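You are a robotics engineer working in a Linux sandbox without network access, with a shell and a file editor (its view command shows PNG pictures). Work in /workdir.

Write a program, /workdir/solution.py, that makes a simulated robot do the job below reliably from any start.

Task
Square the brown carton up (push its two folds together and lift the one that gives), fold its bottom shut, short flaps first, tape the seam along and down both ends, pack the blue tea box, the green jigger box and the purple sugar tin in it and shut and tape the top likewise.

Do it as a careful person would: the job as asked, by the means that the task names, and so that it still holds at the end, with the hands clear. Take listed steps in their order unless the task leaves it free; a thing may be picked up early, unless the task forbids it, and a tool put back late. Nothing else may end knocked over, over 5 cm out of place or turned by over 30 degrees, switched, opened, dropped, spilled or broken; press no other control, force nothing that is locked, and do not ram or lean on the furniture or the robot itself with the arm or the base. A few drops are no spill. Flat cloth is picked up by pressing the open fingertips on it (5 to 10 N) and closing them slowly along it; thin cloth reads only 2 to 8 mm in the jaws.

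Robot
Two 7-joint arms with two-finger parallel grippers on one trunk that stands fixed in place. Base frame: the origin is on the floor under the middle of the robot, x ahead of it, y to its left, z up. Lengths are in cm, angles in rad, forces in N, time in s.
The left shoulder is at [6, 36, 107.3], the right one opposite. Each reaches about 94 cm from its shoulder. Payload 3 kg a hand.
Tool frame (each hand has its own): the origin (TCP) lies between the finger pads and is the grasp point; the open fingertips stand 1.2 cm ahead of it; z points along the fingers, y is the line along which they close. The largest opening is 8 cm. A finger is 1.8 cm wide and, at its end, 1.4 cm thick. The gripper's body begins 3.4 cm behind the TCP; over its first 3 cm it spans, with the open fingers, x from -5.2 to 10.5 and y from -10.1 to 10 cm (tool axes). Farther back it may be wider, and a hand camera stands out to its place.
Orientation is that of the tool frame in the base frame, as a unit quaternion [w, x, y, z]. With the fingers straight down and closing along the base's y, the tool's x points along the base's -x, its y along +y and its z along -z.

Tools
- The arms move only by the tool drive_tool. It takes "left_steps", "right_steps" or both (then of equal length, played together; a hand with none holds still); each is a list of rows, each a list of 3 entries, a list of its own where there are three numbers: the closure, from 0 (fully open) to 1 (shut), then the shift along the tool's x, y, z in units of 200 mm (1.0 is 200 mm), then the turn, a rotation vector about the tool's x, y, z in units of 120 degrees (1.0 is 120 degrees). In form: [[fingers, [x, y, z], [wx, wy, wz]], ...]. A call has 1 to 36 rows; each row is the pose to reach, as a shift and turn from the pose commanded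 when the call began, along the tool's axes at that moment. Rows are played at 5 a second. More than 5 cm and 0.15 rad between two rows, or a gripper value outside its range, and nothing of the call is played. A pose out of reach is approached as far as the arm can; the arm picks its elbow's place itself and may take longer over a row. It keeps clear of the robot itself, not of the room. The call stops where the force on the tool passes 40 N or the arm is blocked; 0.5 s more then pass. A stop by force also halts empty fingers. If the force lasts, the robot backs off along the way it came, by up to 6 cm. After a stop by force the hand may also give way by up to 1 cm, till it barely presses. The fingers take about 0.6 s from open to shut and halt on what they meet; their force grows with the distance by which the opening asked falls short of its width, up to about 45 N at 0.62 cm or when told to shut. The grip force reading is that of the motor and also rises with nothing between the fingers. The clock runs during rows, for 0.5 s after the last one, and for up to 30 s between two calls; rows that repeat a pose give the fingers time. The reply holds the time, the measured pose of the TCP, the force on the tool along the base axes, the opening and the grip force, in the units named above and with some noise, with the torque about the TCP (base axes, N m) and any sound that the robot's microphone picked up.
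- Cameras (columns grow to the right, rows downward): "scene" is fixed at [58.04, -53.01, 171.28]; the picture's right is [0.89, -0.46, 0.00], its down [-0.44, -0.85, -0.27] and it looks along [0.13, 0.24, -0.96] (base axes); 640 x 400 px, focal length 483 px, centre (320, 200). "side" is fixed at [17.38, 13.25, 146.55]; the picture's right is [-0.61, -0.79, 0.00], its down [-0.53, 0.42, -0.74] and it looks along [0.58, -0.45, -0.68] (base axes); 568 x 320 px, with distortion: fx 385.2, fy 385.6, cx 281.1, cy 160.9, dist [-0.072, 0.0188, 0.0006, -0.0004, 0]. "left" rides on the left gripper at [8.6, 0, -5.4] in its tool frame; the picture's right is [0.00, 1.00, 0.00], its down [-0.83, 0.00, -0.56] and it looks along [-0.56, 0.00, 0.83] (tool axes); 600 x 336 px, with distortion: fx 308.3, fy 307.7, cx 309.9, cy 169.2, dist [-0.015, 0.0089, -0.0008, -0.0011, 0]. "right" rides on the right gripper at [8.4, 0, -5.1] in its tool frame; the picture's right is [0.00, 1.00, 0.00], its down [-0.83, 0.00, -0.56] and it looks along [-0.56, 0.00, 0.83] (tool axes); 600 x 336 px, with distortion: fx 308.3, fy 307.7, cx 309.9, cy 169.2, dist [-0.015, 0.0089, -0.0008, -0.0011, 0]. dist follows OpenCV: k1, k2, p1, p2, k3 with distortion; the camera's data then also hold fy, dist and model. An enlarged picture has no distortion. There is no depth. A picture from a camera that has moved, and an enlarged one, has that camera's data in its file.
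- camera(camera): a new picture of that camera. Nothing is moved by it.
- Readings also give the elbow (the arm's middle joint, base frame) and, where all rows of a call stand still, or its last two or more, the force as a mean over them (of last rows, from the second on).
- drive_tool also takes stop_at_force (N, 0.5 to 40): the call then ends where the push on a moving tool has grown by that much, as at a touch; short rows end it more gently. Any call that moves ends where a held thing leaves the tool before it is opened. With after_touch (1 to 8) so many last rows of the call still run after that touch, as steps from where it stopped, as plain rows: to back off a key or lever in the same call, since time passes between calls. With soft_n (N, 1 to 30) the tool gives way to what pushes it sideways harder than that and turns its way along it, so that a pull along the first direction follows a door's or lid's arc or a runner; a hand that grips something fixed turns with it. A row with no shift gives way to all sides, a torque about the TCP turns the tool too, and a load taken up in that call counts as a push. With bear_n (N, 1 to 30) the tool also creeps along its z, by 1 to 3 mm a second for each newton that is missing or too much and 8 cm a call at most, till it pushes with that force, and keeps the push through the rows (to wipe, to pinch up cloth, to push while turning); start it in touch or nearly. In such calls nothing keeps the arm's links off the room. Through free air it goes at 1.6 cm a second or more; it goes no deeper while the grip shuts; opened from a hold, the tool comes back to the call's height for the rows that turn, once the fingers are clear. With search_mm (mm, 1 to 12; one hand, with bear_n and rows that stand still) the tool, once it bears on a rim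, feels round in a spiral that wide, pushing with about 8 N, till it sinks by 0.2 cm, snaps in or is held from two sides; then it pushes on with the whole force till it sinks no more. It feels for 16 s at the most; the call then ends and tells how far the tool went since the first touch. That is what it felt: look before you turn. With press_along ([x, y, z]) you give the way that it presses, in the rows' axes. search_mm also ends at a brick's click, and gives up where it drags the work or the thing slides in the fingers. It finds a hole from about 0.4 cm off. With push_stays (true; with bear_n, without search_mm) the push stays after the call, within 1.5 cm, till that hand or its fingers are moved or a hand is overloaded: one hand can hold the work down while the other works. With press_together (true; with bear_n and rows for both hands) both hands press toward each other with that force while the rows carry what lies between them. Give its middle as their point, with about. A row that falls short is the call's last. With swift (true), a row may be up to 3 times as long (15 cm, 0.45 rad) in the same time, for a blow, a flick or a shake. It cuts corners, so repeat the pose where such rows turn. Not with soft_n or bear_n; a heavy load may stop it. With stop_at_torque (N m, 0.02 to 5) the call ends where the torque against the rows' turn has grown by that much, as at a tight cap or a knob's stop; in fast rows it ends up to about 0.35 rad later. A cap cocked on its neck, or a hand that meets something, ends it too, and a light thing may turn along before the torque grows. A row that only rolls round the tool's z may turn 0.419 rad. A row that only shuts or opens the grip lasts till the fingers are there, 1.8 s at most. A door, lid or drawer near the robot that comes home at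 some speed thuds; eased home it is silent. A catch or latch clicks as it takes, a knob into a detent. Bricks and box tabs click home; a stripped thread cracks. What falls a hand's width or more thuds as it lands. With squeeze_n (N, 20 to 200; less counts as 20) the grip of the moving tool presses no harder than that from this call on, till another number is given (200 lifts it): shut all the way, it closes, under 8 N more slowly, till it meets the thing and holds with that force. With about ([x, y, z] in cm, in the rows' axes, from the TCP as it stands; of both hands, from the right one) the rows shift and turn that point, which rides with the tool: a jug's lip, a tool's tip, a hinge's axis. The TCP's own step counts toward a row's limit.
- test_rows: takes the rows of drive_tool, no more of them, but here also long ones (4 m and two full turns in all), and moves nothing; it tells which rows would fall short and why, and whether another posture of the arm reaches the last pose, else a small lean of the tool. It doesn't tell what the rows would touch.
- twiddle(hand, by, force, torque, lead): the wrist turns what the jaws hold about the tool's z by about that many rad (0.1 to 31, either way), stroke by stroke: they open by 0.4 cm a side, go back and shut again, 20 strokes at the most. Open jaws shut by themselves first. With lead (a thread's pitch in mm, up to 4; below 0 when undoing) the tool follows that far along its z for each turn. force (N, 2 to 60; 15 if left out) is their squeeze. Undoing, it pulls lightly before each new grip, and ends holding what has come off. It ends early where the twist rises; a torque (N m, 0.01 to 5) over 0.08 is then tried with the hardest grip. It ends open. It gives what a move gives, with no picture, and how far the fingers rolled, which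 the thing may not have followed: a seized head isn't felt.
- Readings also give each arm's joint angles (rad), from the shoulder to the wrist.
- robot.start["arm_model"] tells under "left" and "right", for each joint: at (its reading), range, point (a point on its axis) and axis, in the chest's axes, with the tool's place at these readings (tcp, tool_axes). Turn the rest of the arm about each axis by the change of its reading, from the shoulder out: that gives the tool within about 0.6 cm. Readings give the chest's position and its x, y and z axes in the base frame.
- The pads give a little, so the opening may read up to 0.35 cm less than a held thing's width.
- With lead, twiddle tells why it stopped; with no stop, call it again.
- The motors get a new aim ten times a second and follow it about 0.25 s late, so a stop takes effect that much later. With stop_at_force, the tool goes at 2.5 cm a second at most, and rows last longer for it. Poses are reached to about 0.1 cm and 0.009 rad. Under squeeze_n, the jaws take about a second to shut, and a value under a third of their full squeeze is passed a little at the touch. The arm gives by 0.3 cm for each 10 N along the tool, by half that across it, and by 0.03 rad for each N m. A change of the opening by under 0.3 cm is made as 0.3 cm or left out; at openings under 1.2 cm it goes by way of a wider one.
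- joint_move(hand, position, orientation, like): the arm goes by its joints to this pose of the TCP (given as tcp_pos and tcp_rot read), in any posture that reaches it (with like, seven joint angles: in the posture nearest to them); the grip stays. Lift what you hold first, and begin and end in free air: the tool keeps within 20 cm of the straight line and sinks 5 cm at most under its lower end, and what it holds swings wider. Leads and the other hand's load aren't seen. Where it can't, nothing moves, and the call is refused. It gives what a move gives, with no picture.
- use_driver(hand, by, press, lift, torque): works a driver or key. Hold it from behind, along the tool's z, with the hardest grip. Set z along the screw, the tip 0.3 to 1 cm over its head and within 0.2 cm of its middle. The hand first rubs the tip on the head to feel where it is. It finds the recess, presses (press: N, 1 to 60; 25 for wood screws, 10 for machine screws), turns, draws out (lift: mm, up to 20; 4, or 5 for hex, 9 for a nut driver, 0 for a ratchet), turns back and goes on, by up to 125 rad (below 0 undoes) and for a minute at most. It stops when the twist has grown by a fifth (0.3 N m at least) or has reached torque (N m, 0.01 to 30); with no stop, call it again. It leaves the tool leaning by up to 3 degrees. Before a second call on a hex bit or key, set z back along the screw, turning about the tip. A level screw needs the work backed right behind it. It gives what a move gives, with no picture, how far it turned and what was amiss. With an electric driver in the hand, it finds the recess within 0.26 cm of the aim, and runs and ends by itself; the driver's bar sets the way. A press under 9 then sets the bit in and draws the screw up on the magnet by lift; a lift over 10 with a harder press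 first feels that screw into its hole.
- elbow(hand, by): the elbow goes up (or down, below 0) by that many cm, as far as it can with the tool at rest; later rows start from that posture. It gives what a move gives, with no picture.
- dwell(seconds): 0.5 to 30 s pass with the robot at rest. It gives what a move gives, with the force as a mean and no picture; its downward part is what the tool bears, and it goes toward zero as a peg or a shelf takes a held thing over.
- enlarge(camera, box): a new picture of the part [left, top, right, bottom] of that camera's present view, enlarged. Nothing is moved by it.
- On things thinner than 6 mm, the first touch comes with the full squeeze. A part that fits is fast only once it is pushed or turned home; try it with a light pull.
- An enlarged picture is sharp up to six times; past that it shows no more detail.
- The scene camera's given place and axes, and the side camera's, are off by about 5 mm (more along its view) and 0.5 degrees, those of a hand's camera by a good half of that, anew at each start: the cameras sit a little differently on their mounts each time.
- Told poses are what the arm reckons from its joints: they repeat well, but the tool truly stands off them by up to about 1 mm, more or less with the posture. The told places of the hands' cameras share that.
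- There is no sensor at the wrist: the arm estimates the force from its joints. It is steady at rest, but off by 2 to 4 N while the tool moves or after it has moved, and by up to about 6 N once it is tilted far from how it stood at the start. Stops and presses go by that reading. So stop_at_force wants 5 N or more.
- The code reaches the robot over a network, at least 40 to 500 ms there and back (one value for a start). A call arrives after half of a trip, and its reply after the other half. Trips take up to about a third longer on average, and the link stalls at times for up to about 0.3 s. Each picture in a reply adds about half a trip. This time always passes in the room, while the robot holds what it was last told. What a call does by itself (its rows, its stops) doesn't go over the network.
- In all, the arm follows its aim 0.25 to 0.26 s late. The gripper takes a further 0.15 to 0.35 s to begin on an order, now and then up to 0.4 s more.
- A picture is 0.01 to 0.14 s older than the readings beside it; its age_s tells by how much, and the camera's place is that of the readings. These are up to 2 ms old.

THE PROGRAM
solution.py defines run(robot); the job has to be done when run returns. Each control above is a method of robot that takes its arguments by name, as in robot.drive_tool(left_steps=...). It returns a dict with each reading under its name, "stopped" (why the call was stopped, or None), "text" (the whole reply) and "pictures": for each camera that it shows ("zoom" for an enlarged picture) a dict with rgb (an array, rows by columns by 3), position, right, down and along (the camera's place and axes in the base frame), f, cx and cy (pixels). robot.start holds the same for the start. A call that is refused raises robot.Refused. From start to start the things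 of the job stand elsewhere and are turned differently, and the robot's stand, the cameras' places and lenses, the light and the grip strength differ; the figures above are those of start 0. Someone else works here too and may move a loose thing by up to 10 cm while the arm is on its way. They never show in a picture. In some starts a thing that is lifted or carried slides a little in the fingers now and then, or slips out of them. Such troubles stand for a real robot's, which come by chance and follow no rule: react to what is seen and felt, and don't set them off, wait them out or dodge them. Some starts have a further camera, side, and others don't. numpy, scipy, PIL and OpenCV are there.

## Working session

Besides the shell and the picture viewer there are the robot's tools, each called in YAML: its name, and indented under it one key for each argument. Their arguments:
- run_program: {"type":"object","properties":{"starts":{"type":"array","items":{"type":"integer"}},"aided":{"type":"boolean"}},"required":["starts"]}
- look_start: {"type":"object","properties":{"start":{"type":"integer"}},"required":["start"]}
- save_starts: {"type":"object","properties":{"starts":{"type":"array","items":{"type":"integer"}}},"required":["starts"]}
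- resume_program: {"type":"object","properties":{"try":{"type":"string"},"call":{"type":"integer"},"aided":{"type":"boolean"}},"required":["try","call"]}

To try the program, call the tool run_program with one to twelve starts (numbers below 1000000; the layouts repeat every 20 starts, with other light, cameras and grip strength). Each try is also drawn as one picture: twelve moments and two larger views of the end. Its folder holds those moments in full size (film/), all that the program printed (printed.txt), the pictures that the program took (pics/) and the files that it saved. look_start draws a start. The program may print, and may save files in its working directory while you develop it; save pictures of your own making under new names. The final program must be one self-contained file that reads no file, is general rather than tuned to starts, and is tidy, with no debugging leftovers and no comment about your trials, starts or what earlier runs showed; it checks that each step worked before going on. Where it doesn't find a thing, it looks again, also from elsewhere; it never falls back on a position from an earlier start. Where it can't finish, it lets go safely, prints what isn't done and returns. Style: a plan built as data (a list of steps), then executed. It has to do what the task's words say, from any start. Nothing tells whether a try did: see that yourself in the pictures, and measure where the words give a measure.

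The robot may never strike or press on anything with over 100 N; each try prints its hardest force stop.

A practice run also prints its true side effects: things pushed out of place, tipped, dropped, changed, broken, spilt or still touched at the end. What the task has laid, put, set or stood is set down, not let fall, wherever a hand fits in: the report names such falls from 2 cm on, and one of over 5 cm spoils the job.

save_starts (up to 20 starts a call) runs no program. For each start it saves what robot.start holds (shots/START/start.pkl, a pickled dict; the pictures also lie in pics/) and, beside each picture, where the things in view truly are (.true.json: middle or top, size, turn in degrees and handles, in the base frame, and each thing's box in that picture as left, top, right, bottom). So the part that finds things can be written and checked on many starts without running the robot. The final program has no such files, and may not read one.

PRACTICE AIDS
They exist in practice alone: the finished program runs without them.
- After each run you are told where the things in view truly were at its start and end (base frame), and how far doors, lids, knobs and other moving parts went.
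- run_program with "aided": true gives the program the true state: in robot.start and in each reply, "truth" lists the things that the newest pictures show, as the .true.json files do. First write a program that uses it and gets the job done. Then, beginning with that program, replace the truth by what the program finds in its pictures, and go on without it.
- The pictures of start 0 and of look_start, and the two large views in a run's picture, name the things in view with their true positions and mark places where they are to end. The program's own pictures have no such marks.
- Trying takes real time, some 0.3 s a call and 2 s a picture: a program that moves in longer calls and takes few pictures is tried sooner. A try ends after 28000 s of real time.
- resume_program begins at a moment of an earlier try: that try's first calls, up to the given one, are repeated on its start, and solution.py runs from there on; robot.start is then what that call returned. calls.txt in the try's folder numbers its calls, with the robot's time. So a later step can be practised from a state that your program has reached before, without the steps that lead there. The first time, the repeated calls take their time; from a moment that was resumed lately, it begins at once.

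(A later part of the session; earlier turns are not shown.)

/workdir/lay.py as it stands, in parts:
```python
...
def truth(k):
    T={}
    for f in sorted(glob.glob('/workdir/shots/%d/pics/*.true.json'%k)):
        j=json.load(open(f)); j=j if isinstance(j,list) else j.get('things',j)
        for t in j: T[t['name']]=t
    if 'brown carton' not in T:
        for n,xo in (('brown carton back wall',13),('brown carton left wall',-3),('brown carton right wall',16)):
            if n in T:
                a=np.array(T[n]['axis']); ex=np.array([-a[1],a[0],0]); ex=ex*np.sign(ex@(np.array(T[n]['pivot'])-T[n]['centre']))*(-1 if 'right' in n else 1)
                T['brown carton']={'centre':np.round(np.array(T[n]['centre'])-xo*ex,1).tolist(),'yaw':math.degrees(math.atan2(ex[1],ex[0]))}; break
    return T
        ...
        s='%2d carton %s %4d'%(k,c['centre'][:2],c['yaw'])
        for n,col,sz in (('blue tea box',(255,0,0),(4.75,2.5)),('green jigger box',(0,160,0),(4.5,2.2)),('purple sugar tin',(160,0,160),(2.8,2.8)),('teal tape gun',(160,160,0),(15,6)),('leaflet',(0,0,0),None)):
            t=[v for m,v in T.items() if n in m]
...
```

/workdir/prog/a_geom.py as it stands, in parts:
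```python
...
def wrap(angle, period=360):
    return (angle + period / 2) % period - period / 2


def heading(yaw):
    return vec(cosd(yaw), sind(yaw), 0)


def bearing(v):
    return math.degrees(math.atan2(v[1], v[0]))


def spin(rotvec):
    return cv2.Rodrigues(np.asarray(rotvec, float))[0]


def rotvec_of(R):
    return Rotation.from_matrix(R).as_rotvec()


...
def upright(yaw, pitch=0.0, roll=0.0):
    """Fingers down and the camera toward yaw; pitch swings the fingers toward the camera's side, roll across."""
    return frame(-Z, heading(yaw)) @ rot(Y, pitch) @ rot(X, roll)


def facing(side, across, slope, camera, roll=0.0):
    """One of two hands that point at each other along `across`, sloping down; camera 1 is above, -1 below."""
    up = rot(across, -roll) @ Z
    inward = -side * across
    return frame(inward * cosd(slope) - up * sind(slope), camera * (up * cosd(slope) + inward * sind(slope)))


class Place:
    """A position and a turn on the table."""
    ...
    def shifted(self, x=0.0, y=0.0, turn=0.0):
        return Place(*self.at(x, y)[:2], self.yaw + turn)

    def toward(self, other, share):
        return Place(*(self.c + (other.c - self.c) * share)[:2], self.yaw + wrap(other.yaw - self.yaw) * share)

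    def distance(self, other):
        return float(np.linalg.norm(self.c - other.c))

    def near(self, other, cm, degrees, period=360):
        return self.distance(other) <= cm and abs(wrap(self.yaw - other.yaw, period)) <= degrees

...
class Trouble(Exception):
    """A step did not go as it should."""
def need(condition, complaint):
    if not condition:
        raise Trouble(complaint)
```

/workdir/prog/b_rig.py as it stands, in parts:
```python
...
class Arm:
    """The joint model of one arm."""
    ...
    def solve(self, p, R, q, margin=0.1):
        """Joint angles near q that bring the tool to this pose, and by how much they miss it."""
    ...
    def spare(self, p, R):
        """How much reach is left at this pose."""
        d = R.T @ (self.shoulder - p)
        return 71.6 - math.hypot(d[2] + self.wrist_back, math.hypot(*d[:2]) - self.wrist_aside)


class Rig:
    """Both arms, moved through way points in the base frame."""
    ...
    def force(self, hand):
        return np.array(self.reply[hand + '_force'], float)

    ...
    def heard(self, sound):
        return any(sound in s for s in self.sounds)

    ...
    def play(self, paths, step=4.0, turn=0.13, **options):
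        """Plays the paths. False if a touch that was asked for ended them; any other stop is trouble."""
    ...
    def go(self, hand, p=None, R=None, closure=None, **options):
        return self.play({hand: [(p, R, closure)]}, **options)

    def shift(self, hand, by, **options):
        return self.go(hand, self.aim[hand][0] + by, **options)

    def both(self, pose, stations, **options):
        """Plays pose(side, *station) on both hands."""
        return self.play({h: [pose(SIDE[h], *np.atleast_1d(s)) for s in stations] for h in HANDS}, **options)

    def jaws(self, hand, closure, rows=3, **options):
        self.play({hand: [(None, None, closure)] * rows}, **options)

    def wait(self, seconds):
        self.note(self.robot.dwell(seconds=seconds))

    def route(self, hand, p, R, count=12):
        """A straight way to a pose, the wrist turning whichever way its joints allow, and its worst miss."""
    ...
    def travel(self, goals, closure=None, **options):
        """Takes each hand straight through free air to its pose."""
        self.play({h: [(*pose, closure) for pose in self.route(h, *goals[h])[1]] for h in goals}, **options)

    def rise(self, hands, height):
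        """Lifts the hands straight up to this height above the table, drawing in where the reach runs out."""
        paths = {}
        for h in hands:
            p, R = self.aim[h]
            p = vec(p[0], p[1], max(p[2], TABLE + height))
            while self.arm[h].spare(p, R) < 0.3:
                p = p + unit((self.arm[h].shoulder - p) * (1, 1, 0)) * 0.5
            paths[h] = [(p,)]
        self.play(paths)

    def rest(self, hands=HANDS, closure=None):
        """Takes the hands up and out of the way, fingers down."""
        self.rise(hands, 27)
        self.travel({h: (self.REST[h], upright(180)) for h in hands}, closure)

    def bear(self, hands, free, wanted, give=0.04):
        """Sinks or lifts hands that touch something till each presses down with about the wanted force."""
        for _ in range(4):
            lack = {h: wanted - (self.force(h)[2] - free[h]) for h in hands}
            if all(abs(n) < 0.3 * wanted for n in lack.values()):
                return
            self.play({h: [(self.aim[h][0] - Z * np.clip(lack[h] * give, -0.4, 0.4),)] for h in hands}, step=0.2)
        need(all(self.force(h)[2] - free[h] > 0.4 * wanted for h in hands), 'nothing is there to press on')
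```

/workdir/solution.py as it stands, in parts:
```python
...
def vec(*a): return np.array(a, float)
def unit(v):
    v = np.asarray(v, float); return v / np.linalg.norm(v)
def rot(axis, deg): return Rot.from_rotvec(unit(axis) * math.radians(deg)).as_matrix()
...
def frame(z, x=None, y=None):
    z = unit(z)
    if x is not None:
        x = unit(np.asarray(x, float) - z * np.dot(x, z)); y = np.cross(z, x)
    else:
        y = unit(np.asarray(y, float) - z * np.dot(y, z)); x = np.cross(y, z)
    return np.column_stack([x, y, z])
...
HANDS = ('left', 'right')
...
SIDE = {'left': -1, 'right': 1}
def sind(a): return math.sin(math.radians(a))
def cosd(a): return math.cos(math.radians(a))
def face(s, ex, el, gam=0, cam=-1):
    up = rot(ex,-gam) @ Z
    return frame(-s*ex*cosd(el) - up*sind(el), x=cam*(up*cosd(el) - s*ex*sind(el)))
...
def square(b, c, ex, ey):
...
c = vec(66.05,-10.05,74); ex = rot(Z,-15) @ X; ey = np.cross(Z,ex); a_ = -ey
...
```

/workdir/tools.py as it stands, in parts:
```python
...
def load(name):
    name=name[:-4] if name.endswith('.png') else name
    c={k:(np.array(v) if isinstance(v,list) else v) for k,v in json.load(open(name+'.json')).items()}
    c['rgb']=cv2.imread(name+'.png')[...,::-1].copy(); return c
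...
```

```bash
cd /workdir && python3 - <<'EOF'
s = open('prog/b_rig.py').read()
i = s.index('    def bear(self')
s = s[:i] + '''    def within_reach(self, hand, p, R):
        """The pose, leaning away from the shoulder as little as the reach demands."""
        across = np.cross(p - self.arm[hand].shoulder, Z)
        for lean in range(0, 25, 3):
            leaning = rot(across, lean) @ R
            if self.arm[hand].spare(p, leaning) > 0.6:
                break
        return p, leaning

    def forces(self):
        return {h: self.force(h) for h in HANDS}

    def push(self, hand, direction, free):
        """How hard a hand pushes this way, against the readings taken before the touch."""
        return float((free[hand] - self.force(hand)) @ direction)

    def bear(self, hands, direction, free, wanted, give=0.04, limit=1.2):
        """Moves hands that are in touch, or nearly, till each pushes with about the wanted force; gives how far."""
        moved = dict.fromkeys(hands, 0.0)
        for _ in range(5):
            lack = {h: wanted - self.push(h, direction, free) for h in hands}
            if all(-0.5 * wanted < n < 0.2 * wanted for n in lack.values()):
                break
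            by = {h: np.clip(moved[h] + np.clip(lack[h] * give, -0.4, 0.4), -limit, limit) - moved[h] for h in hands}
            self.play({h: [(self.aim[h][0] + direction * by[h],)] for h in hands}, step=0.2)
            moved = {h: moved[h] + by[h] for h in hands}
        need(all(self.push(h, direction, free) > 0.4 * wanted for h in hands), 'nothing is there to press on')
        return moved
'''
open('prog/b_rig.py','w').write(s)
EOF
cat > prog/d_job.py <<'EOF'


# ---------------------------------------------------------------- poses of the hands

def clasp(side, middle, across, half, gap, roll):
    """One of two hands whose fingertips press opposite walls, rolled about the line between them."""
    slope = 13 * cosd(roll)
    out = half + gap + TIP * cosd(slope) + TIP_HALF * abs(sind(slope))
    return (middle + side * across * out + rot(across, -roll) @ Z * TIP * sind(slope),
            facing(side, across, slope, 1, roll))


class Flaps:
    """A pair of opposite flaps, one for each hand. Their angle is 0 when upright and 90 when shut."""

    def __init__(self, carton, top, pair):
        self.span, depth, self.length = FLAPS[pair]
        self.middle = carton.at(z=top - depth)
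        self.across = carton.ex if pair == 'short' else -carton.ey

    def axes(self, side, angle):
        """The hinge, the way along the flap and the normal of its outer face."""
        out = side * self.across
        return self.middle + out * self.span, Z * cosd(angle) - out * sind(angle), Z * sind(angle) + out * cosd(angle)

    def on_face(self, side, angle, radius, slope, gap=0.0, camera=-1, face=1):
        """Fingertips on the outer face (or the inner one, -1), this far from the hinge."""
        hinge, along, normal = self.axes(side, angle)
        R = facing(side, self.across, slope, camera)
        corner = vec(TIP_HALF * np.clip(-6 * face * (R[:, 0] @ normal), -1, 1), 0, TIP)
        return hinge + along * radius + face * normal * (BOARD / 2 + gap) - R @ corner, R

    def on_edge(self, side, angle, slope, gap=0.0, lift=0.0):
        """The sides of the fingers against the flap's end."""
        hinge, along, normal = self.axes(side, angle)
        R = facing(side, self.across, slope, -1)
        return hinge + along * self.length + normal * BOARD / 2 + R[:, 0] * (TIP_HALF + gap) + Z * lift, R


def clearance(points, blocks):
    """How far the points keep from things (place, size) that stand on the table."""
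    gaps = [np.inf]
    for place, size in blocks:
        d = points - place.at(z=size[2] / 2)
        beyond = np.abs(np.column_stack([d @ place.ex, d @ place.ey, d[:, 2]])) - np.array(size) / 2
        gaps.append((np.linalg.norm(np.maximum(beyond, 0), axis=1) + np.minimum(beyond.max(axis=1), 0)).min())
    return min(gaps)


class Grasp:
    """A way of holding one of the things. Turn is the hand's yaw against the thing's, back its offset from the middle."""

    BODY = np.array([(x, y, -3.4) for x in (-3.2, 0, 3.2) for y in np.linspace(-10, 10, 11)]
                    + [(x, y, -3.4) for x in (-5.2, 6.7, 10.5) for y in (-2.1, 0, 2.1)])

    def __init__(self, name, hand, turn, pitch=0, roll=0, back=0.0, depth=2.2, skew=0):
        self.name, self.hand, self.turn, self.skew = name, hand, turn, skew
        self.pitch, self.roll, self.back, self.depth = pitch, roll, back, depth
        self.width = SIZES[name][1]
        self.opening = 8.0 if skew or roll else min(8.0, self.width + 2.4)
        self.closure = 1 - self.opening / 8

    def pose(self, place, held=False):
        """The hand's pose; once held, the thing has lined up with the pads."""
        yaw = place.yaw + self.turn
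        height = SIZES[self.name][2] - self.depth + TIP * cosd(self.pitch)
        R = upright(yaw, self.pitch) if held else upright(yaw + self.skew, self.pitch, self.roll)
        return place.at(z=height + 0.02 * abs(self.roll)) - heading(yaw) * self.back, R

    def clear(self, place, blocks, held=False):
        """Whether the open hand keeps off the table and the other things."""
        p, R = self.pose(place, held)
        fingers = np.array([(x, side * (self.opening / 2 + out), z) for x in (-TIP_HALF, TIP_HALF) for side in (-1, 1)
                            for out, z in ((0, TIP), (TIP_THICK, TIP), (2.0, -1.0), (2.6, -3.4))])
        body = p + self.BODY @ R.T
        points = np.vstack([body, p + fingers @ R.T])
        return (points[:, 2].min() > TABLE + 0.3 and clearance(points, blocks) > 0.4
                and clearance(body, [(place, SIZES[self.name])]) > 0.3)


def moving_grasps(name):
    """Ways to take a thing wherever it stands, the plainest first."""
    round_thing = name == TIN
    ways = itertools.product(HANDS, range(0, 360, 20 if round_thing else 180), (0,) if round_thing else (0, -11, 11, -22, 22),
                             (0, -10, 10, -20, 20, -30, 30, 40), (0, -9, 9, -17, 17), (0,) if round_thing else (0, -2, 2))

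    def awkwardness(way):
        hand, _, skew, pitch, roll, back = way
        return 45 * (hand == 'right') + 2 * abs(skew) + abs(pitch) + 2.5 * abs(roll) + 8 * abs(back)
    return (Grasp(name, hand, turn, pitch, roll, back, skew=skew)
            for hand, turn, skew, pitch, roll, back in sorted(ways, key=awkwardness))


def packing_grasps(name):
    """Shallow grasps, so that the thing reaches far down into the carton; a box hangs with one end low."""
    if name == TIN:
        return (Grasp(name, 'left', turn, pitch, depth=1.1) for pitch in (0, 8) for turn in range(180, 540, 20))
    return (Grasp(name, 'left', turn, 15, back=2.3, depth=1.2) for turn in (0, 180))


# ---------------------------------------------------------------- the job

FLAT_PLACE = Place(66, -13, -85)      # the flat carton's lower long wall, ex toward the fold that gives
WORK_PLACE = Place(65.5, -11, -22)    # the standing carton, ex along its seam
SHELF = [Place(x, y, 0) for y in (21.5, 17.5) for x in np.arange(61, 83, 1.0)]
RELAY = [Place(x, y, yaw) for y in (0, -4, 4, -8, 8) for x in (66, 62, 70, 58) for yaw in (0, 45, 90, 135)]
HOVER = 5.5


class Job:
    """The steps of the job. Each begins and ends with the hands off the work, and raises Trouble if it fails."""

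    def __init__(self, robot):
        self.rig = Rig(robot)
        self.sight = Sight(self.rig)
        self.items = {}
        self.carton = self.gun = self.held = None
        self.top = None

    def survey(self):
        self.rig.rest()
        self.items = {name: self.sight.item(name) for name in SIZES}
        self.carton = self.sight.flat()

    # ---- the three things

    def blocks(self, but):
        """All that stands on the table, but one thing."""
        if self.top is None:
            carton = self.carton.shifted(LONG_PANEL / 2 - 3), (32, 23.4, 1.2)
        else:
            carton = self.carton, (31.5, 27, 11.5)
        return [carton] + [(place, SIZES[name]) for name, place in self.items.items() if name != but]

    def reaches(self, hand, p, R):
        arm = self.rig.arm[hand]
        return arm.spare(p, R) > 0.4 and self.rig.route(hand, p + Z * HOVER, R)[0] < 0.3

    def choose(self, grasps, place, held=False):
        for grasp in grasps:
            p, R = grasp.pose(place, held)
            if (self.rig.arm[grasp.hand].spare(p, R) > 0.4 and grasp.clear(place, self.blocks(grasp.name), held)
                    and self.reaches(grasp.hand, p, R)):
                return grasp
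        return None

    def hover(self, hand, p, R, closure=None, height=HOVER, over=16):
        """Brings a hand above a pose, by a way that clears whatever is lower than `over`."""
        rig = self.rig
        now, turned = rig.aim[hand]
        if np.linalg.norm((p - now)[:2]) > 3 or np.linalg.norm(rotvec_of(turned.T @ R)) > 0.3:
            rig.rise([hand], over)
            rig.travel({hand: rig.above(hand, p, R, over)}, closure)
        rig.go(hand, p + Z * height, R, closure)

    def take(self, name, grasps, over=16):
        """Grips a thing. It is looked at again from just above, since it may have been moved meanwhile."""
        rig, grasp = self.rig, None
        for _ in range(6):
            place = self.items[name]
            last, grasp = grasp, self.choose(itertools.chain([grasp] if grasp else [], grasps(name)), place)
            need(grasp, 'no hand can get at the %s' % name)
            if last and last.hand != grasp.hand:
                rig.rest([last.hand])
            self.hover(grasp.hand, *grasp.pose(place), grasp.closure, over=over)
            self.items[name] = self.sight.item(name, place, grasp.hand)
            if self.items[name].near(place, 1.0, 8, 180):
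                break
        else:
            raise Trouble('the %s is not where it was seen' % name)
        p, R = grasp.pose(self.items[name])
        rig.go(grasp.hand, p + Z * 4, R)
        need(rig.go(grasp.hand, p, step=1.0, stop_at_force=9), 'the fingers met something on the way down')
        rig.jaws(grasp.hand, 1, squeeze_n=20)
        self.held = grasp
        self.check_hold()
        rig.shift(grasp.hand, Z * 3)
        self.check_hold()
        return grasp

    def check_hold(self):
        grasp = self.held
        if not -0.6 < self.rig.width(grasp.hand) - grasp.width < 0.9:
            self.held = None
            self.rig.jaws(grasp.hand, 0)
            self.rig.rest()
            self.items[grasp.name] = self.sight.item(grasp.name)
            raise Trouble('the %s is not in the fingers' % grasp.name)

    def set_down(self, place):
        rig, grasp = self.rig, self.held
        p, R = grasp.pose(place, held=True)
        self.hover(grasp.hand, p, R, height=1.8, over=10)
        self.check_hold()
        rig.go(grasp.hand, p - Z * 0.5, step=0.25, stop_at_force=7)
        rig.jaws(grasp.hand, grasp.closure)
        self.held, self.items[grasp.name] = None, place
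        rig.rise([grasp.hand], 12)

    def free_spot(self, spots, grasp):
        length, width, _ = SIZES[grasp.name]
        for spot in spots:
            outline = np.array([spot.at(x * length, y * width, 1) for x in np.linspace(-0.5, 0.5, 5) for y in (-0.5, 0, 0.5)])
            if clearance(outline, self.blocks(grasp.name)) > 1.5 and self.choose([grasp], spot, held=True):
                return spot
        return None

    def make_room(self):
        """Sets the three things aside, in a row on the left; what only the right hand reaches is handed on."""
        for _ in range(8):
            waiting = [name for name, place in self.items.items() if not self.aside(name)]
            if not waiting:
                return self.rig.rest()
            ways = [self.choose(moving_grasps(name), self.items[name]) for name in waiting]
            ways = sorted(filter(None, ways), key=lambda g: (g.hand, -self.items[g.name].c[1]))
            need(ways, 'no hand can get at the %s' % waiting[0])
            self.rig.rest([h for h in HANDS if h != ways[0].hand])
            grasp = self.take(ways[0].name, moving_grasps)
            spots = RELAY if grasp.hand == 'right' else sorted(SHELF, key=lambda s: (-s.c[1], s.c[0] * (-1 if grasp.name == TIN else 1)))
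            turned = [spot.shifted(turn=turn) for spot in spots for turn in (0, 180)]
            self.set_down(self.free_spot(turned, grasp) or self.items[grasp.name])
        raise Trouble('the things are still in the way')

    def aside(self, name):
        place = self.items[name]
        return place.c[1] > 17 and self.choose(packing_grasps(name), place) is not None

    # ---- the flat carton

    def drag(self):
        """Slides the flat carton toward its place under the fingertips: one hand fetches it, two turn it."""
        rig, flat = self.rig, self.carton
        start, goal = flat.shifted(LONG_PANEL / 2 - 3), FLAT_PLACE.shifted(LONG_PANEL / 2 - 3)
        far = start.distance(goal) > 4
        hands, spread = (('right',), 0) if far else (HANDS, 9)
        turn = 0 if far else np.clip(wrap(goal.yaw - start.yaw), -50, 50)

        def pose(hand, share, height):
            out = SIDE[hand] * heading(-90 + turn * (share - 0.5))
            p = start.toward(goal, share).at(z=TIP + height) + out * spread
            return rig.within_reach(hand, p, upright(bearing(out)))
        rig.rise(hands, 14)
        rig.travel({h: pose(h, 0, 12) for h in hands}, 0.5)
        rig.play({h: [pose(h, 0, 5)] for h in hands})
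        self.carton = self.sight.flat(flat)
        if self.carton.near(flat, 2, 8):
            rig.play({h: [pose(h, 0, 1.9)] for h in hands}, step=1.0)
            free = rig.forces()
            rig.play({h: [pose(h, 0, 0.65)] for h in hands}, step=0.25)
            sunk = rig.bear(hands, -Z, free, 9)
            rig.play({h: [pose(h, k, 0.65 - sunk[h]) for k in np.linspace(0, 1, 16)] for h in hands}, step=1.5)
            rig.rise(hands, 14)
            self.carton = self.sight.flat(Place(*goal.c[:2], start.yaw + turn).shifted(3 - LONG_PANEL / 2))

    def lay_out(self):
        for _ in range(9):
            if self.carton.near(FLAT_PLACE, 2, 6):
                return
            self.drag()
        raise Trouble('the flat carton does not follow the fingers')

    def fold_pose(self, side, opened, press=0.0, lift=0.0, lean=None, roll=None):
        """A hand at one fold of the carton, whose walls are opened by this angle while it rolls on its lower edge."""
        if roll is None:
            level = bearing((LONG_PANEL + SHORT_PANEL * cosd(opened), SHORT_PANEL * sind(opened)))
            roll = level * np.interp(opened, (12, 50), (0, 1)) + np.interp(opened, (100, 148), (0, 15))
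        if side < 0:
            x, z = LONG_PANEL * (0.5 - cosd(roll)), LONG_PANEL * sind(roll)
            lean = np.interp(opened, (30, 110, 148), (0, 28, 39)) if lean is None else lean
        else:
            x, z = LONG_PANEL / 2 + SHORT_PANEL * cosd(opened - roll), SHORT_PANEL * sind(opened - roll)
            lean = np.interp(opened, (30, 110), (0, 10))
        R = rot(self.carton.ey, side * lean) @ frame(-Z, side * self.carton.ex)
        below = np.interp(opened, (15, 50), (0.27 if side < 0 else 0.65, 0.8))
        touch = vec(-TIP_HALF - BOARD * min(1, opened / 50), 0, TIP - below)
        return self.carton.at(x - side * press, 0, BOARD + z + lift) - R @ touch, R

    def squeeze(self, free):
        return np.mean([self.rig.push(h, -SIDE[h] * self.carton.ex, free) for h in HANDS])

    def square_up(self):
        """Pushes the two folds together, lifts the one that gives and folds the walls on till they stay square."""
        rig = self.rig
        for _ in range(4):
            self.lay_out()
            flat = self.carton
            rig.rise(HANDS, 14)
            rig.travel({h: self.fold_pose(SIDE[h], 2, -1.3, 13) for h in HANDS}, 0.35)
            rig.both(self.fold_pose, [(2, -1.3, 5)])
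            self.carton = self.sight.flat(flat)
            if self.carton.near(flat, 1.5, 4):
                break
        rig.both(self.fold_pose, [(2, -1.3, 2), (2, -1.3, 1.5)], step=1.0)
        free = rig.forces()
        rig.both(self.fold_pose, [(2, -1.3)], step=0.25)
        need(all(rig.push(h, -Z, free) < 8 for h in HANDS), 'a hand came down on the carton')
        press = 1.0
        for _ in range(4):
            rig.both(self.fold_pose, [(2, press)], step=0.25)
            lack = 33 - self.squeeze(free)
            if abs(lack) < 1.5:
                break
            press += min(0.6, 0.038 * lack)
        rig.both(self.fold_pose, [(a, np.interp(a, (6, 15, 30), (press, 0.9, 0.3))) for a in (*range(3, 13), *range(14, 31, 2))])
        if self.squeeze(free) > 18:
            rig.both(self.fold_pose, [(a, 0.3) for a in range(28, 1, -2)] + [(2, -1.3)])
            raise Trouble('the fold did not give')
        rig.both(self.fold_pose, [(a, np.interp(a, (30, 45), (0.3, 0))) for a in (*range(33, 133, 3), 134, 136, 132, 128, 124, 120)])
        rig.both(self.fold_pose, [(120 - 24 * k, 0, 0, np.interp(k, (0, 0.5, 1), (31, 40, 35)), 47.7 - 41.7 * k)
                                  for k in np.linspace(0.1, 1, 10)])
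        rig.play({h: [(rig.aim[h][0] + SIDE[h] * self.carton.ex * (3 - SIDE[h]),)] for h in HANDS}, step=0.4)
        rig.play({h: [(rig.aim[h][0] * (1, 1, 0) + SIDE[h] * self.carton.ex * 3 + Z * (TABLE + 25),)] for h in HANDS})
        self.carton = self.sight.tube(self.carton)

    # ---- the squared carton

    def grip_walls(self, pose, across):
        """Closes both hands, standing 1 cm off, on the walls; gives the readings from before."""
        rig = self.rig
        free = rig.forces()
        rig.both(pose, [-0.45], step=0.25)
        need(np.mean([rig.push(h, -SIDE[h] * across, free) for h in HANDS]) > 3, 'the carton is not between the hands')
        return free

    def stand_up(self):
        """Lifts the tube between the fingertips and stands it with the bottom flaps up."""
        rig, tube = self.rig, self.carton
        goal = Place(*WORK_PLACE.c[:2], FLAT_PLACE.yaw)

        def pose(side, gap, turned=0, height=HALF_WIDTH):
            place = tube.toward(goal, turned / 90)
            middle = place.at(z=height) + rot(place.ex, -turned) @ (1.2 * Z - 1.5 * place.ey)
            return clasp(side, middle, place.ex, HALF_LENGTH, gap, turned - 18)
        rig.rise(HANDS, 25)
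        rig.travel({h: (tube.at(SIDE[h] * 19, 0, 25), facing(SIDE[h], tube.ex, 55, 1)) for h in HANDS}, 0.35)
        rig.both(pose, [(4, 0, 12), (1.2, 0, HALF_WIDTH)])
        self.grip_walls(pose, tube.ex)
        rig.both(pose, [(-0.45, a, min(15, 10 + a / 6)) for a in range(0, 91, 6)] + [(-0.45, 90, 12.3)], step=2)
        rig.both(pose, [(-0.45, 90, 11.7), (1, 90, 11.7)], step=0.25)
        rig.both(pose, [(5, 90, 13)])
        rig.play({h: [(goal.at(SIDE[h] * 19, 0, 27), facing(SIDE[h], goal.ex, 40, 1))] for h in HANDS})
        self.top = BOTTOM_UP
        self.carton = self.sight.standing(goal, self.top, short=0, long=0)

    def fold_bottom_short_flaps(self):
        """Folds them well past square and holds them, so that they stay down under the long flaps."""
        rig, flaps = self.rig, Flaps(self.carton, self.top, 'short')

        def pose(side, angle, gap=0):
            return flaps.on_face(side, angle, np.interp(angle, (30, 60, 90, 125, 140), (4, 3, 2, 1.7, 1.9)),
                                 np.interp(angle, (0, 90, 125, 150), (25, 35, 45, 50)), gap, camera=1)
        rig.rise(HANDS, 27)
        rig.travel({h: flaps.on_face(SIDE[h], 0, 10, 40, 7, camera=1) for h in HANDS}, 0.35)
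        rig.both(pose, [(0, 2)])
        rig.both(pose, range(0, 151, 5))
        rig.wait(15)
        rig.both(pose, range(140, 40, -10))
        rig.play({h: [flaps.on_face(SIDE[h], 0, 10, 40, 6, camera=1)] for h in HANDS})
        self.carton = self.sight.standing(self.carton, self.top, short=84, long=0)

    def turn_seam_ahead(self):
        """Turns the carton on the table by one of its long flaps."""
        rig, start = self.rig, self.carton

        def pose(share, lift):
            place = start.toward(WORK_PLACE, share)
            return place.at(0, -FLAPS['long'][0], self.top + 4.9 + lift), upright(place.yaw + 180)
        rig.rest(['left'])
        rig.rise(['right'], 30)
        rig.travel({'right': pose(0, 8)}, 0.5)
        need(rig.go('right', *pose(0, 0), step=1.0, stop_at_force=9), 'the fingers met the flap\'s edge')
        rig.jaws('right', 1, 5, squeeze_n=20)
        need(0.1 < rig.width('right') < 0.8, 'the flap is not in the fingers')
        rig.play({'right': [pose(k, 0.1) for k in np.linspace(0, 1, 14)]})
        rig.jaws('right', 0.5, 4)
        rig.go('right', *pose(1, 8))
        self.carton = self.sight.standing(WORK_PLACE, self.top, short=84, long=0)

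    def open_hands_over(self, flaps, closure):
        self.rig.rise(HANDS, self.top + 13)
        self.rig.travel({h: flaps.on_face(SIDE[h], 0, 13, 80, 6) for h in HANDS}, closure)

    def raise_flaps(self, flaps):
        """Pushes splayed flaps up by their ends; a push from below would lift the whole carton."""
        rig = self.rig
        rig.both(flaps.on_edge, [(-80, 90, 1.5, 8), (-80, 90, 1.5)])
        rig.both(flaps.on_edge, [(a, np.interp(a, (-50, -10), (90, 75))) for a in range(-80, -9, 5)])

    def fold_top_short_flaps(self):
        rig, flaps = self.rig, Flaps(self.carton, self.top, 'short')

        def pose(side, angle):
            return flaps.on_face(side, angle, np.interp(angle, (0, 45, 90, 140), (4.6, 4, 3, 2.8)), 72)
        self.open_hands_over(flaps, 0.35)
        self.raise_flaps(flaps)
        rig.both(pose, range(0, 148, 7))
        rig.wait(15)
        rig.both(pose, range(140, 40, -10))
        rig.rise(HANDS, self.top + 13)
        self.carton = self.sight.standing(self.carton, self.top, short=84, long=-82)

    def fold_long_flaps(self):
        rig, flaps = self.rig, Flaps(self.carton, self.top, 'long')

        def pose(side, angle, gap=0):
            return flaps.on_face(side, angle, np.interp(angle, (0, 45, 90), (5.3, 4.5, 3.2)),
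                                 np.interp(angle, (0, 60), (72, 55)), gap)
        self.open_hands_over(flaps, 0.1)
        if self.top == TOP_UP:
            self.raise_flaps(flaps)
        else:
            rig.both(pose, [(0, 2)])
        free = rig.forces()
        for first in (0, 35, 70):
            rig.both(pose, range(first, first + 31, 5))
            need(all(np.linalg.norm(rig.force(h) - free[h]) < 25 for h in HANDS), 'the long flaps are jammed')
        rig.wait(10)
        rig.both(pose, range(90, 20, -10))
        rig.rise(HANDS, self.top + 13)
        self.carton = self.sight.standing(self.carton, self.top, short=84, long=53)

    def turn_over(self):
        """Lifts the carton between the fingertips and rolls it half round, onto its taped bottom."""
        rig, start = self.rig, self.carton

        def pose(side, gap, roll=-180, height=11.0):
            place = start.toward(WORK_PLACE, 1 + roll / 180)
            return clasp(side, place.at(z=height), -place.ey, HALF_WIDTH, gap, roll)
        rig.rise(HANDS, 30)
        rig.travel({h: (start.at(0, -SIDE[h] * 17, 30), facing(SIDE[h], -start.ey, 60, 1)) for h in HANDS}, 0.35)
        rig.both(pose, [(8, roll, 24 + roll / 45) for roll in range(0, -181, -30)] + [(4, -180, 11), (1.2, -180, 11)])
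        self.grip_walls(pose, -start.ey)
        rig.both(pose, [(-0.45, roll, 15.5) for roll in np.linspace(-180, 0, 25)] + [(-0.45, 0, 6.5)], step=2)
        rig.both(pose, [(-0.45, 0, 5.85), (1, 0, 5.85)], step=0.25)
        rig.both(pose, [(5, 0, 8)])
        rig.play({h: [(WORK_PLACE.at(0, -SIDE[h] * 15, 24), facing(SIDE[h], -WORK_PLACE.ey, 45, 1))] for h in HANDS})
        self.top = TOP_UP
        self.carton = self.sight.standing(WORK_PLACE, self.top, short=0, long=0)

    def splay_flaps(self, pair):
        """Bends two top flaps outward till they stay level, so that a hand can come down to the rim."""
        rig, flaps = self.rig, Flaps(self.carton, self.top, pair)

        def pose(side, angle, gap=0, lift=0):
            slope = np.interp(angle, (0, 90), (75, 85) if pair == 'long' else (85, 88))
            radius = np.interp(angle, (0, 60, 90, 140), (flaps.length - 1.4, flaps.length - 2, 3.5, 3))
            return flaps.on_face(side, -angle, radius + lift, slope, gap, face=-1)
        self.open_hands_over(flaps, 0.5)
        rig.both(pose, [(0, 0.9, 5), (0, 0.9, 0)])
        rig.both(pose, range(0, 146, 5))
        rig.wait(10)
        rig.both(pose, range(135, 45, -10))
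        rig.rise(HANDS, self.top + 13)
        self.carton = self.sight.standing(self.carton, self.top, short=-82 if pair == 'short' else 0, long=-82)

    def pack(self, name, enter, leave):
        """Lowers a thing into the carton at `enter` along the seam, and moves it on to `leave` to make room."""
        rig = self.rig
        rig.rest(['right'])
        grasp = self.take(name, packing_grasps, over=self.top + 9)
        carton = self.carton
        yaw = carton.yaw + (180 if name == TIN else 270)
        R = upright(yaw)

        def point(x, height):
            return carton.at(x, 0, height) - heading(yaw) * 0.8 * grasp.back
        rig.rise(['left'], self.top + 9)
        rig.travel({'left': (point(enter, self.top + 9), R)})
        self.check_hold()
        rig.go('left', point(enter, self.top + 3))
        rig.go('left', point(enter, self.top - 3.3), step=0.5, stop_at_force=7)
        low = rig.pose('left')[0][2] - TABLE + 0.15
        need(low < self.top - 2, 'the %s does not go into the carton' % name)
        if leave != enter:
            rig.play({'left': [(point(enter, low),), (point(leave + 0.4, low),), (point(leave, low),)]}, step=0.5)
        self.check_hold()
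        rig.jaws('left', 1 - (rig.width('left') + 0.8) / 8)
        self.held = None
        del self.items[name]
        rig.rise(['left'], self.top + 9)

    # ---- the tape

    def gun_grasp(self):
        return self.gun.at(*GUN_GRASP), upright(self.gun.yaw + 180)

    def roller(self, x, z, lean):
        """The right hand's pose with the roller at x along the seam and z over the shut flaps, the handle leaning ahead."""
        carton = self.carton
        axes = rot(carton.ey, -lean) @ np.column_stack([-Z, carton.ex, -carton.ey])
        return carton.at(x, 0, self.top + z) + axes @ (GUN_GRASP - GUN_ROLLER), axes * (-1, 1, -1)

    def gun_way(self):
        """The way of the held gun between its place and the carton."""
        p, R = self.gun_grasp()
        return [(p + Z * 2, R), (p + vec(-2, 1, 13), R), (vec(60, -52, 104), R), (vec(68, -42, 114), self.roller(0, 0, 0)[1])]

    def check_gun(self):
        need(abs(self.rig.width('right') - HANDLE_WIDTH) < 0.5, 'the tape gun is not in the fingers')

    def take_gun(self):
        rig = self.rig
        rig.rest(['right'])
        self.gun = self.sight.gun()
        for _ in range(5):
            place = self.gun
            self.hover('right', *self.gun_grasp(), 0.2, height=6, over=20)
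            self.gun = self.sight.gun(place)
            if self.gun.near(place, 1.0, 5):
                break
        p, R = self.gun_grasp()
        rig.go('right', p + Z * 4.5, R)
        need(rig.go('right', p, step=1.0, stop_at_force=9), 'the fingers met the tape gun on the way down')
        rig.jaws('right', 1, 6, squeeze_n=200)
        self.check_gun()
        rig.play({'right': self.gun_way()})
        self.check_gun()

    def put_gun_back(self):
        rig = self.rig
        rig.play({'right': self.gun_way()[::-1]})
        self.check_gun()
        rig.go('right', self.gun_grasp()[0] - Z * 0.2, step=0.25, stop_at_force=10)
        rig.jaws('right', 0.2)
        rig.rest()

    def hold_down(self, x, y, R):
        """Presses the long flaps shut with the left hand, which also keeps the carton from sliding."""
        rig = self.rig
        rig.rise(['left'], self.top + 9)
        rig.travel({'left': (self.carton.at(x, y, self.top + 9), R)}, 0.5)
        rig.go('left', self.carton.at(x, y, self.top + 6))
        free = rig.forces()
        rig.go('left', self.carton.at(x, y, self.top + 1.7), step=1.0)
        rig.go('left', self.carton.at(x, y, self.top + 0.7), step=0.2)
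        rig.bear(['left'], -Z, free, 16)

    def roll(self, stations, step=0.5):
        self.rig.play({'right': [self.roller(*station) for station in stations]}, step=step)
        self.check_gun()

    def press_roller(self, before, station, direction, wanted):
        """Presses the roller on; gives by how much it had to go further than reckoned."""
        self.roll([before])
        free = self.rig.forces()
        self.roll([station], 0.25)
        return self.rig.bear(['right'], direction, free, wanted, give=0.12, limit=0.8)['right']

    def tape_seam(self):
        """Runs the tape up the far end, along the seam and down the near end, and cuts it."""
        rig, carton = self.rig, self.carton
        self.hold_down(-7, 0, rot(carton.ey, -12) @ upright(carton.yaw + 180))
        self.roll([(16, 1, 5), (13.5, -5.1, 5)], 4)
        rig.sounds.clear()
        x = -self.press_roller((12, -5.1, 5), (10.2, -5.1, 5), -carton.ex, 5.5)
        self.roll([(10.2 + x, -0.6, 5), (10.9 + x, 0.4, 5), (10.5 + x, 1.3, 5), (9.7 + x, 1.9, 5)])
        z = 0.9 - self.press_roller((8.3, 1.9, 5), (8.3, 0.9, 5), -Z, 6)
        self.roll([(6, z, 5)])
        need(rig.heard('rip'), 'the tape did not take on the carton')
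        rig.shift('left', Z * 5)
        rig.shift('left', Z * 3 + carton.ey * 20)
        self.roll([(0, z, 25), (-8, z, 45)], 0.6)
        self.hold_down(-1.5, 5, rot(carton.ex, -25) @ upright(carton.yaw - 90))
        self.roll([(-10, z + 0.1, 50), (-12.2, z + 0.1, 55), (-12.2, -1.1, 55)], 0.4)
        x = self.press_roller((-12, -1.4, 55), (-9.7, -1.5, 55), carton.ex, 7)
        self.roll([(-9.7 + x, -6.4, 55)])
        self.roll([(-13, -6.4, 55), (-21, -6.4, 35)], 0.6)
        need(rig.heard('snap'), 'the tape is not cut')
        rig.shift('left', Z * 6)
        rig.shift('left', Z * 5 + carton.ey * 20)
        self.roll([(-18, 0, 20), (-14, 6, 5)], 4)

    def clear_hands(self):
        self.rig.rest()

    def let_go(self):
        self.rig.rest()


PLAN = [
    ('find the carton and the things', Job.survey),
    ('set the things aside', Job.make_room),
    ('square the carton up', Job.square_up),
    ('stand the carton bottom up', Job.stand_up),
    ('fold the bottom\'s short flaps', Job.fold_bottom_short_flaps),
    ('turn the seam ahead', Job.turn_seam_ahead),
    ('fold the bottom\'s long flaps', Job.fold_long_flaps),
    ('take the tape gun', Job.take_gun),
    ('tape the bottom', Job.tape_seam),
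    ('put the tape gun back', Job.put_gun_back),
    ('turn the carton over', Job.turn_over),
    ('bend the top\'s long flaps out', Job.splay_flaps, 'long'),
    ('bend the top\'s short flaps out', Job.splay_flaps, 'short'),
    ('pack the blue tea box', Job.pack, BLUE, 3.3, 3.3),
    ('pack the green jigger box', Job.pack, GREEN, -2.7, 1.1),
    ('pack the purple sugar tin', Job.pack, TIN, -5.3, -5.3),
    ('fold the top\'s short flaps', Job.fold_top_short_flaps),
    ('fold the top\'s long flaps', Job.fold_long_flaps),
    ('take the tape gun again', Job.take_gun),
    ('tape the top', Job.tape_seam),
    ('put the tape gun back again', Job.put_gun_back),
    ('clear the hands', Job.clear_hands),
]
EOF
python3 - <<'EOF'
s = open('/workdir/prog/b_rig.py').read()
old = s[s.index('    def rise(self'):s.index('    def rest(self')]
new = '''    def above(self, hand, p, R, height):
        """The pose lifted to this height above the table, drawn in where the reach runs out."""
        p = vec(p[0], p[1], max(p[2], TABLE + height))
        while self.arm[hand].spare(p, R) < 0.3 and p[0] > 50:
            p = p + unit((self.arm[hand].shoulder - p) * (1, 1, 0)) * 0.5
        return p, R

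    def rise(self, hands, height):
        paths = {h: [self.above(h, *self.aim[h], height)] for h in hands if self.aim[h][0][2] < TABLE + height - 0.1}
        if paths:
            self.play(paths)

'''
s = s.replace(old, new)
old = s[s.index('    def rest(self'):s.index('    def within_reach')]
new = '''    def rest(self, hands=HANDS):
        """Takes the hands up and out of the way, fingers down."""
        hands = [h for h in hands if np.linalg.norm(self.aim[h][0] - self.REST[h]) > 0.5]
        if hands:
            self.rise(hands, 27)
            self.travel({h: (self.REST[h], upright(180)) for h in hands})

'''
s = s.replace(old, new)
open('/workdir/prog/b_rig.py','w').write(s)
EOF
cat > prog/c_aided.py <<'EOF'


class Sight:
    def __init__(self, rig):
        self.rig = rig
    def truth(self, *cams):
        T = {}
        for cam in cams:
            try: T.update({t['name']: t for t in self.rig.robot.camera(camera=cam)['truth']})
            except self.rig.robot.Refused: pass
        return T
    def find(self, name, cams=('scene', 'left', 'right', 'side')):
        for cam in cams:
            T = self.truth(cam)
            if name in T: return T
        raise Trouble('no ' + name)
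    def item(self, name, near=None, hand=None):
        t = self.find(name, ((hand,) if hand else ()) + ('scene', 'left', 'right', 'side'))[name]
        yaw = 0 if name == TIN else t['yaw'] if near is None else near.yaw + wrap(t['yaw'] - near.yaw, 180)
        return Place(*t['centre'][:2], near.yaw if name == TIN and near else yaw)
    def gun(self, near=None):
        t = self.find('teal tape gun', ('right', 'scene', 'side'))['teal tape gun']
        return Place(*t['centre'][:2], t['yaw'])
    def flat(self, near=None):
        t = self.find('brown carton')['brown carton']
        p = Place(*t['centre'][:2], t['yaw']); print('   flat', p, 'expected', near)
        return p
    def tube(self, near): return self.flat(near)
    def standing(self, near, top, **k):
        T = self.truth('scene')
        if 'brown carton' not in T: T.update(self.truth('right', 'left', 'side'))
        t = T['brown carton']; p = Place(*t['centre'][:2], t['yaw']); p = p.shifted(0, 6.67 if t['centre'][2] > 83 else -6.67)
        p = Place(*p.c[:2], near.yaw + wrap(p.yaw - near.yaw, 180))
        print('   carton', p, 'expected', near, 'tilt', t['tilt'], ' '.join('%s=%.0f' % (''.join(w[0] for w in n[13:].split()), t['now']) for n, t in sorted(T.items()) if 'now' in t))
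        return p
EOF
cat > prog/z_dev.py <<'EOF'


class Counted:
    def __init__(self, robot, n):
        self.robot, self.n, self.start, self.Refused = robot, n, robot.start, robot.Refused
    def __getattr__(self, name):
        def call(**kw):
            self.n += 1
            r = getattr(self.robot, name)(**kw)
            if name == 'drive_tool' and VERBOSE:
                print('     #%d' % self.n, *['%s %s F%s w%.1f' % (h[0], np.round(r[h + '_tcp_pos'], 1).tolist(), r[h + '_force'], r[h + '_width']) for h in HANDS if h + '_steps' in kw], r.get('heard') or '', (r['stopped'] or '')[:60])
            return r
        return call


def run(robot):
    import json, traceback
    robot = Counted(robot, STATE['call'] if STATE else 0)
    job = Job(robot)
    P = lambda p: p and [*p.c[:2], p.yaw]
    if STATE:
        job.items = {n: Place(*p) for n, p in STATE['items'].items()}
        job.carton, job.gun, job.top = STATE['carton'] and Place(*STATE['carton']), STATE['gun'] and Place(*STATE['gun']), STATE['top']
        job.rig.closure = STATE['closure']; job.rig.aim = {h: (np.array(p), np.array(R)) for h, (p, R) in STATE['aim'].items()}
        for k, v in STATE.get('more', {}).items(): setattr(job, k, v)
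    for k, (words, action, *args) in enumerate(PLAN):
        if k < FIRST: continue
        with open('states.txt', 'a') as f:
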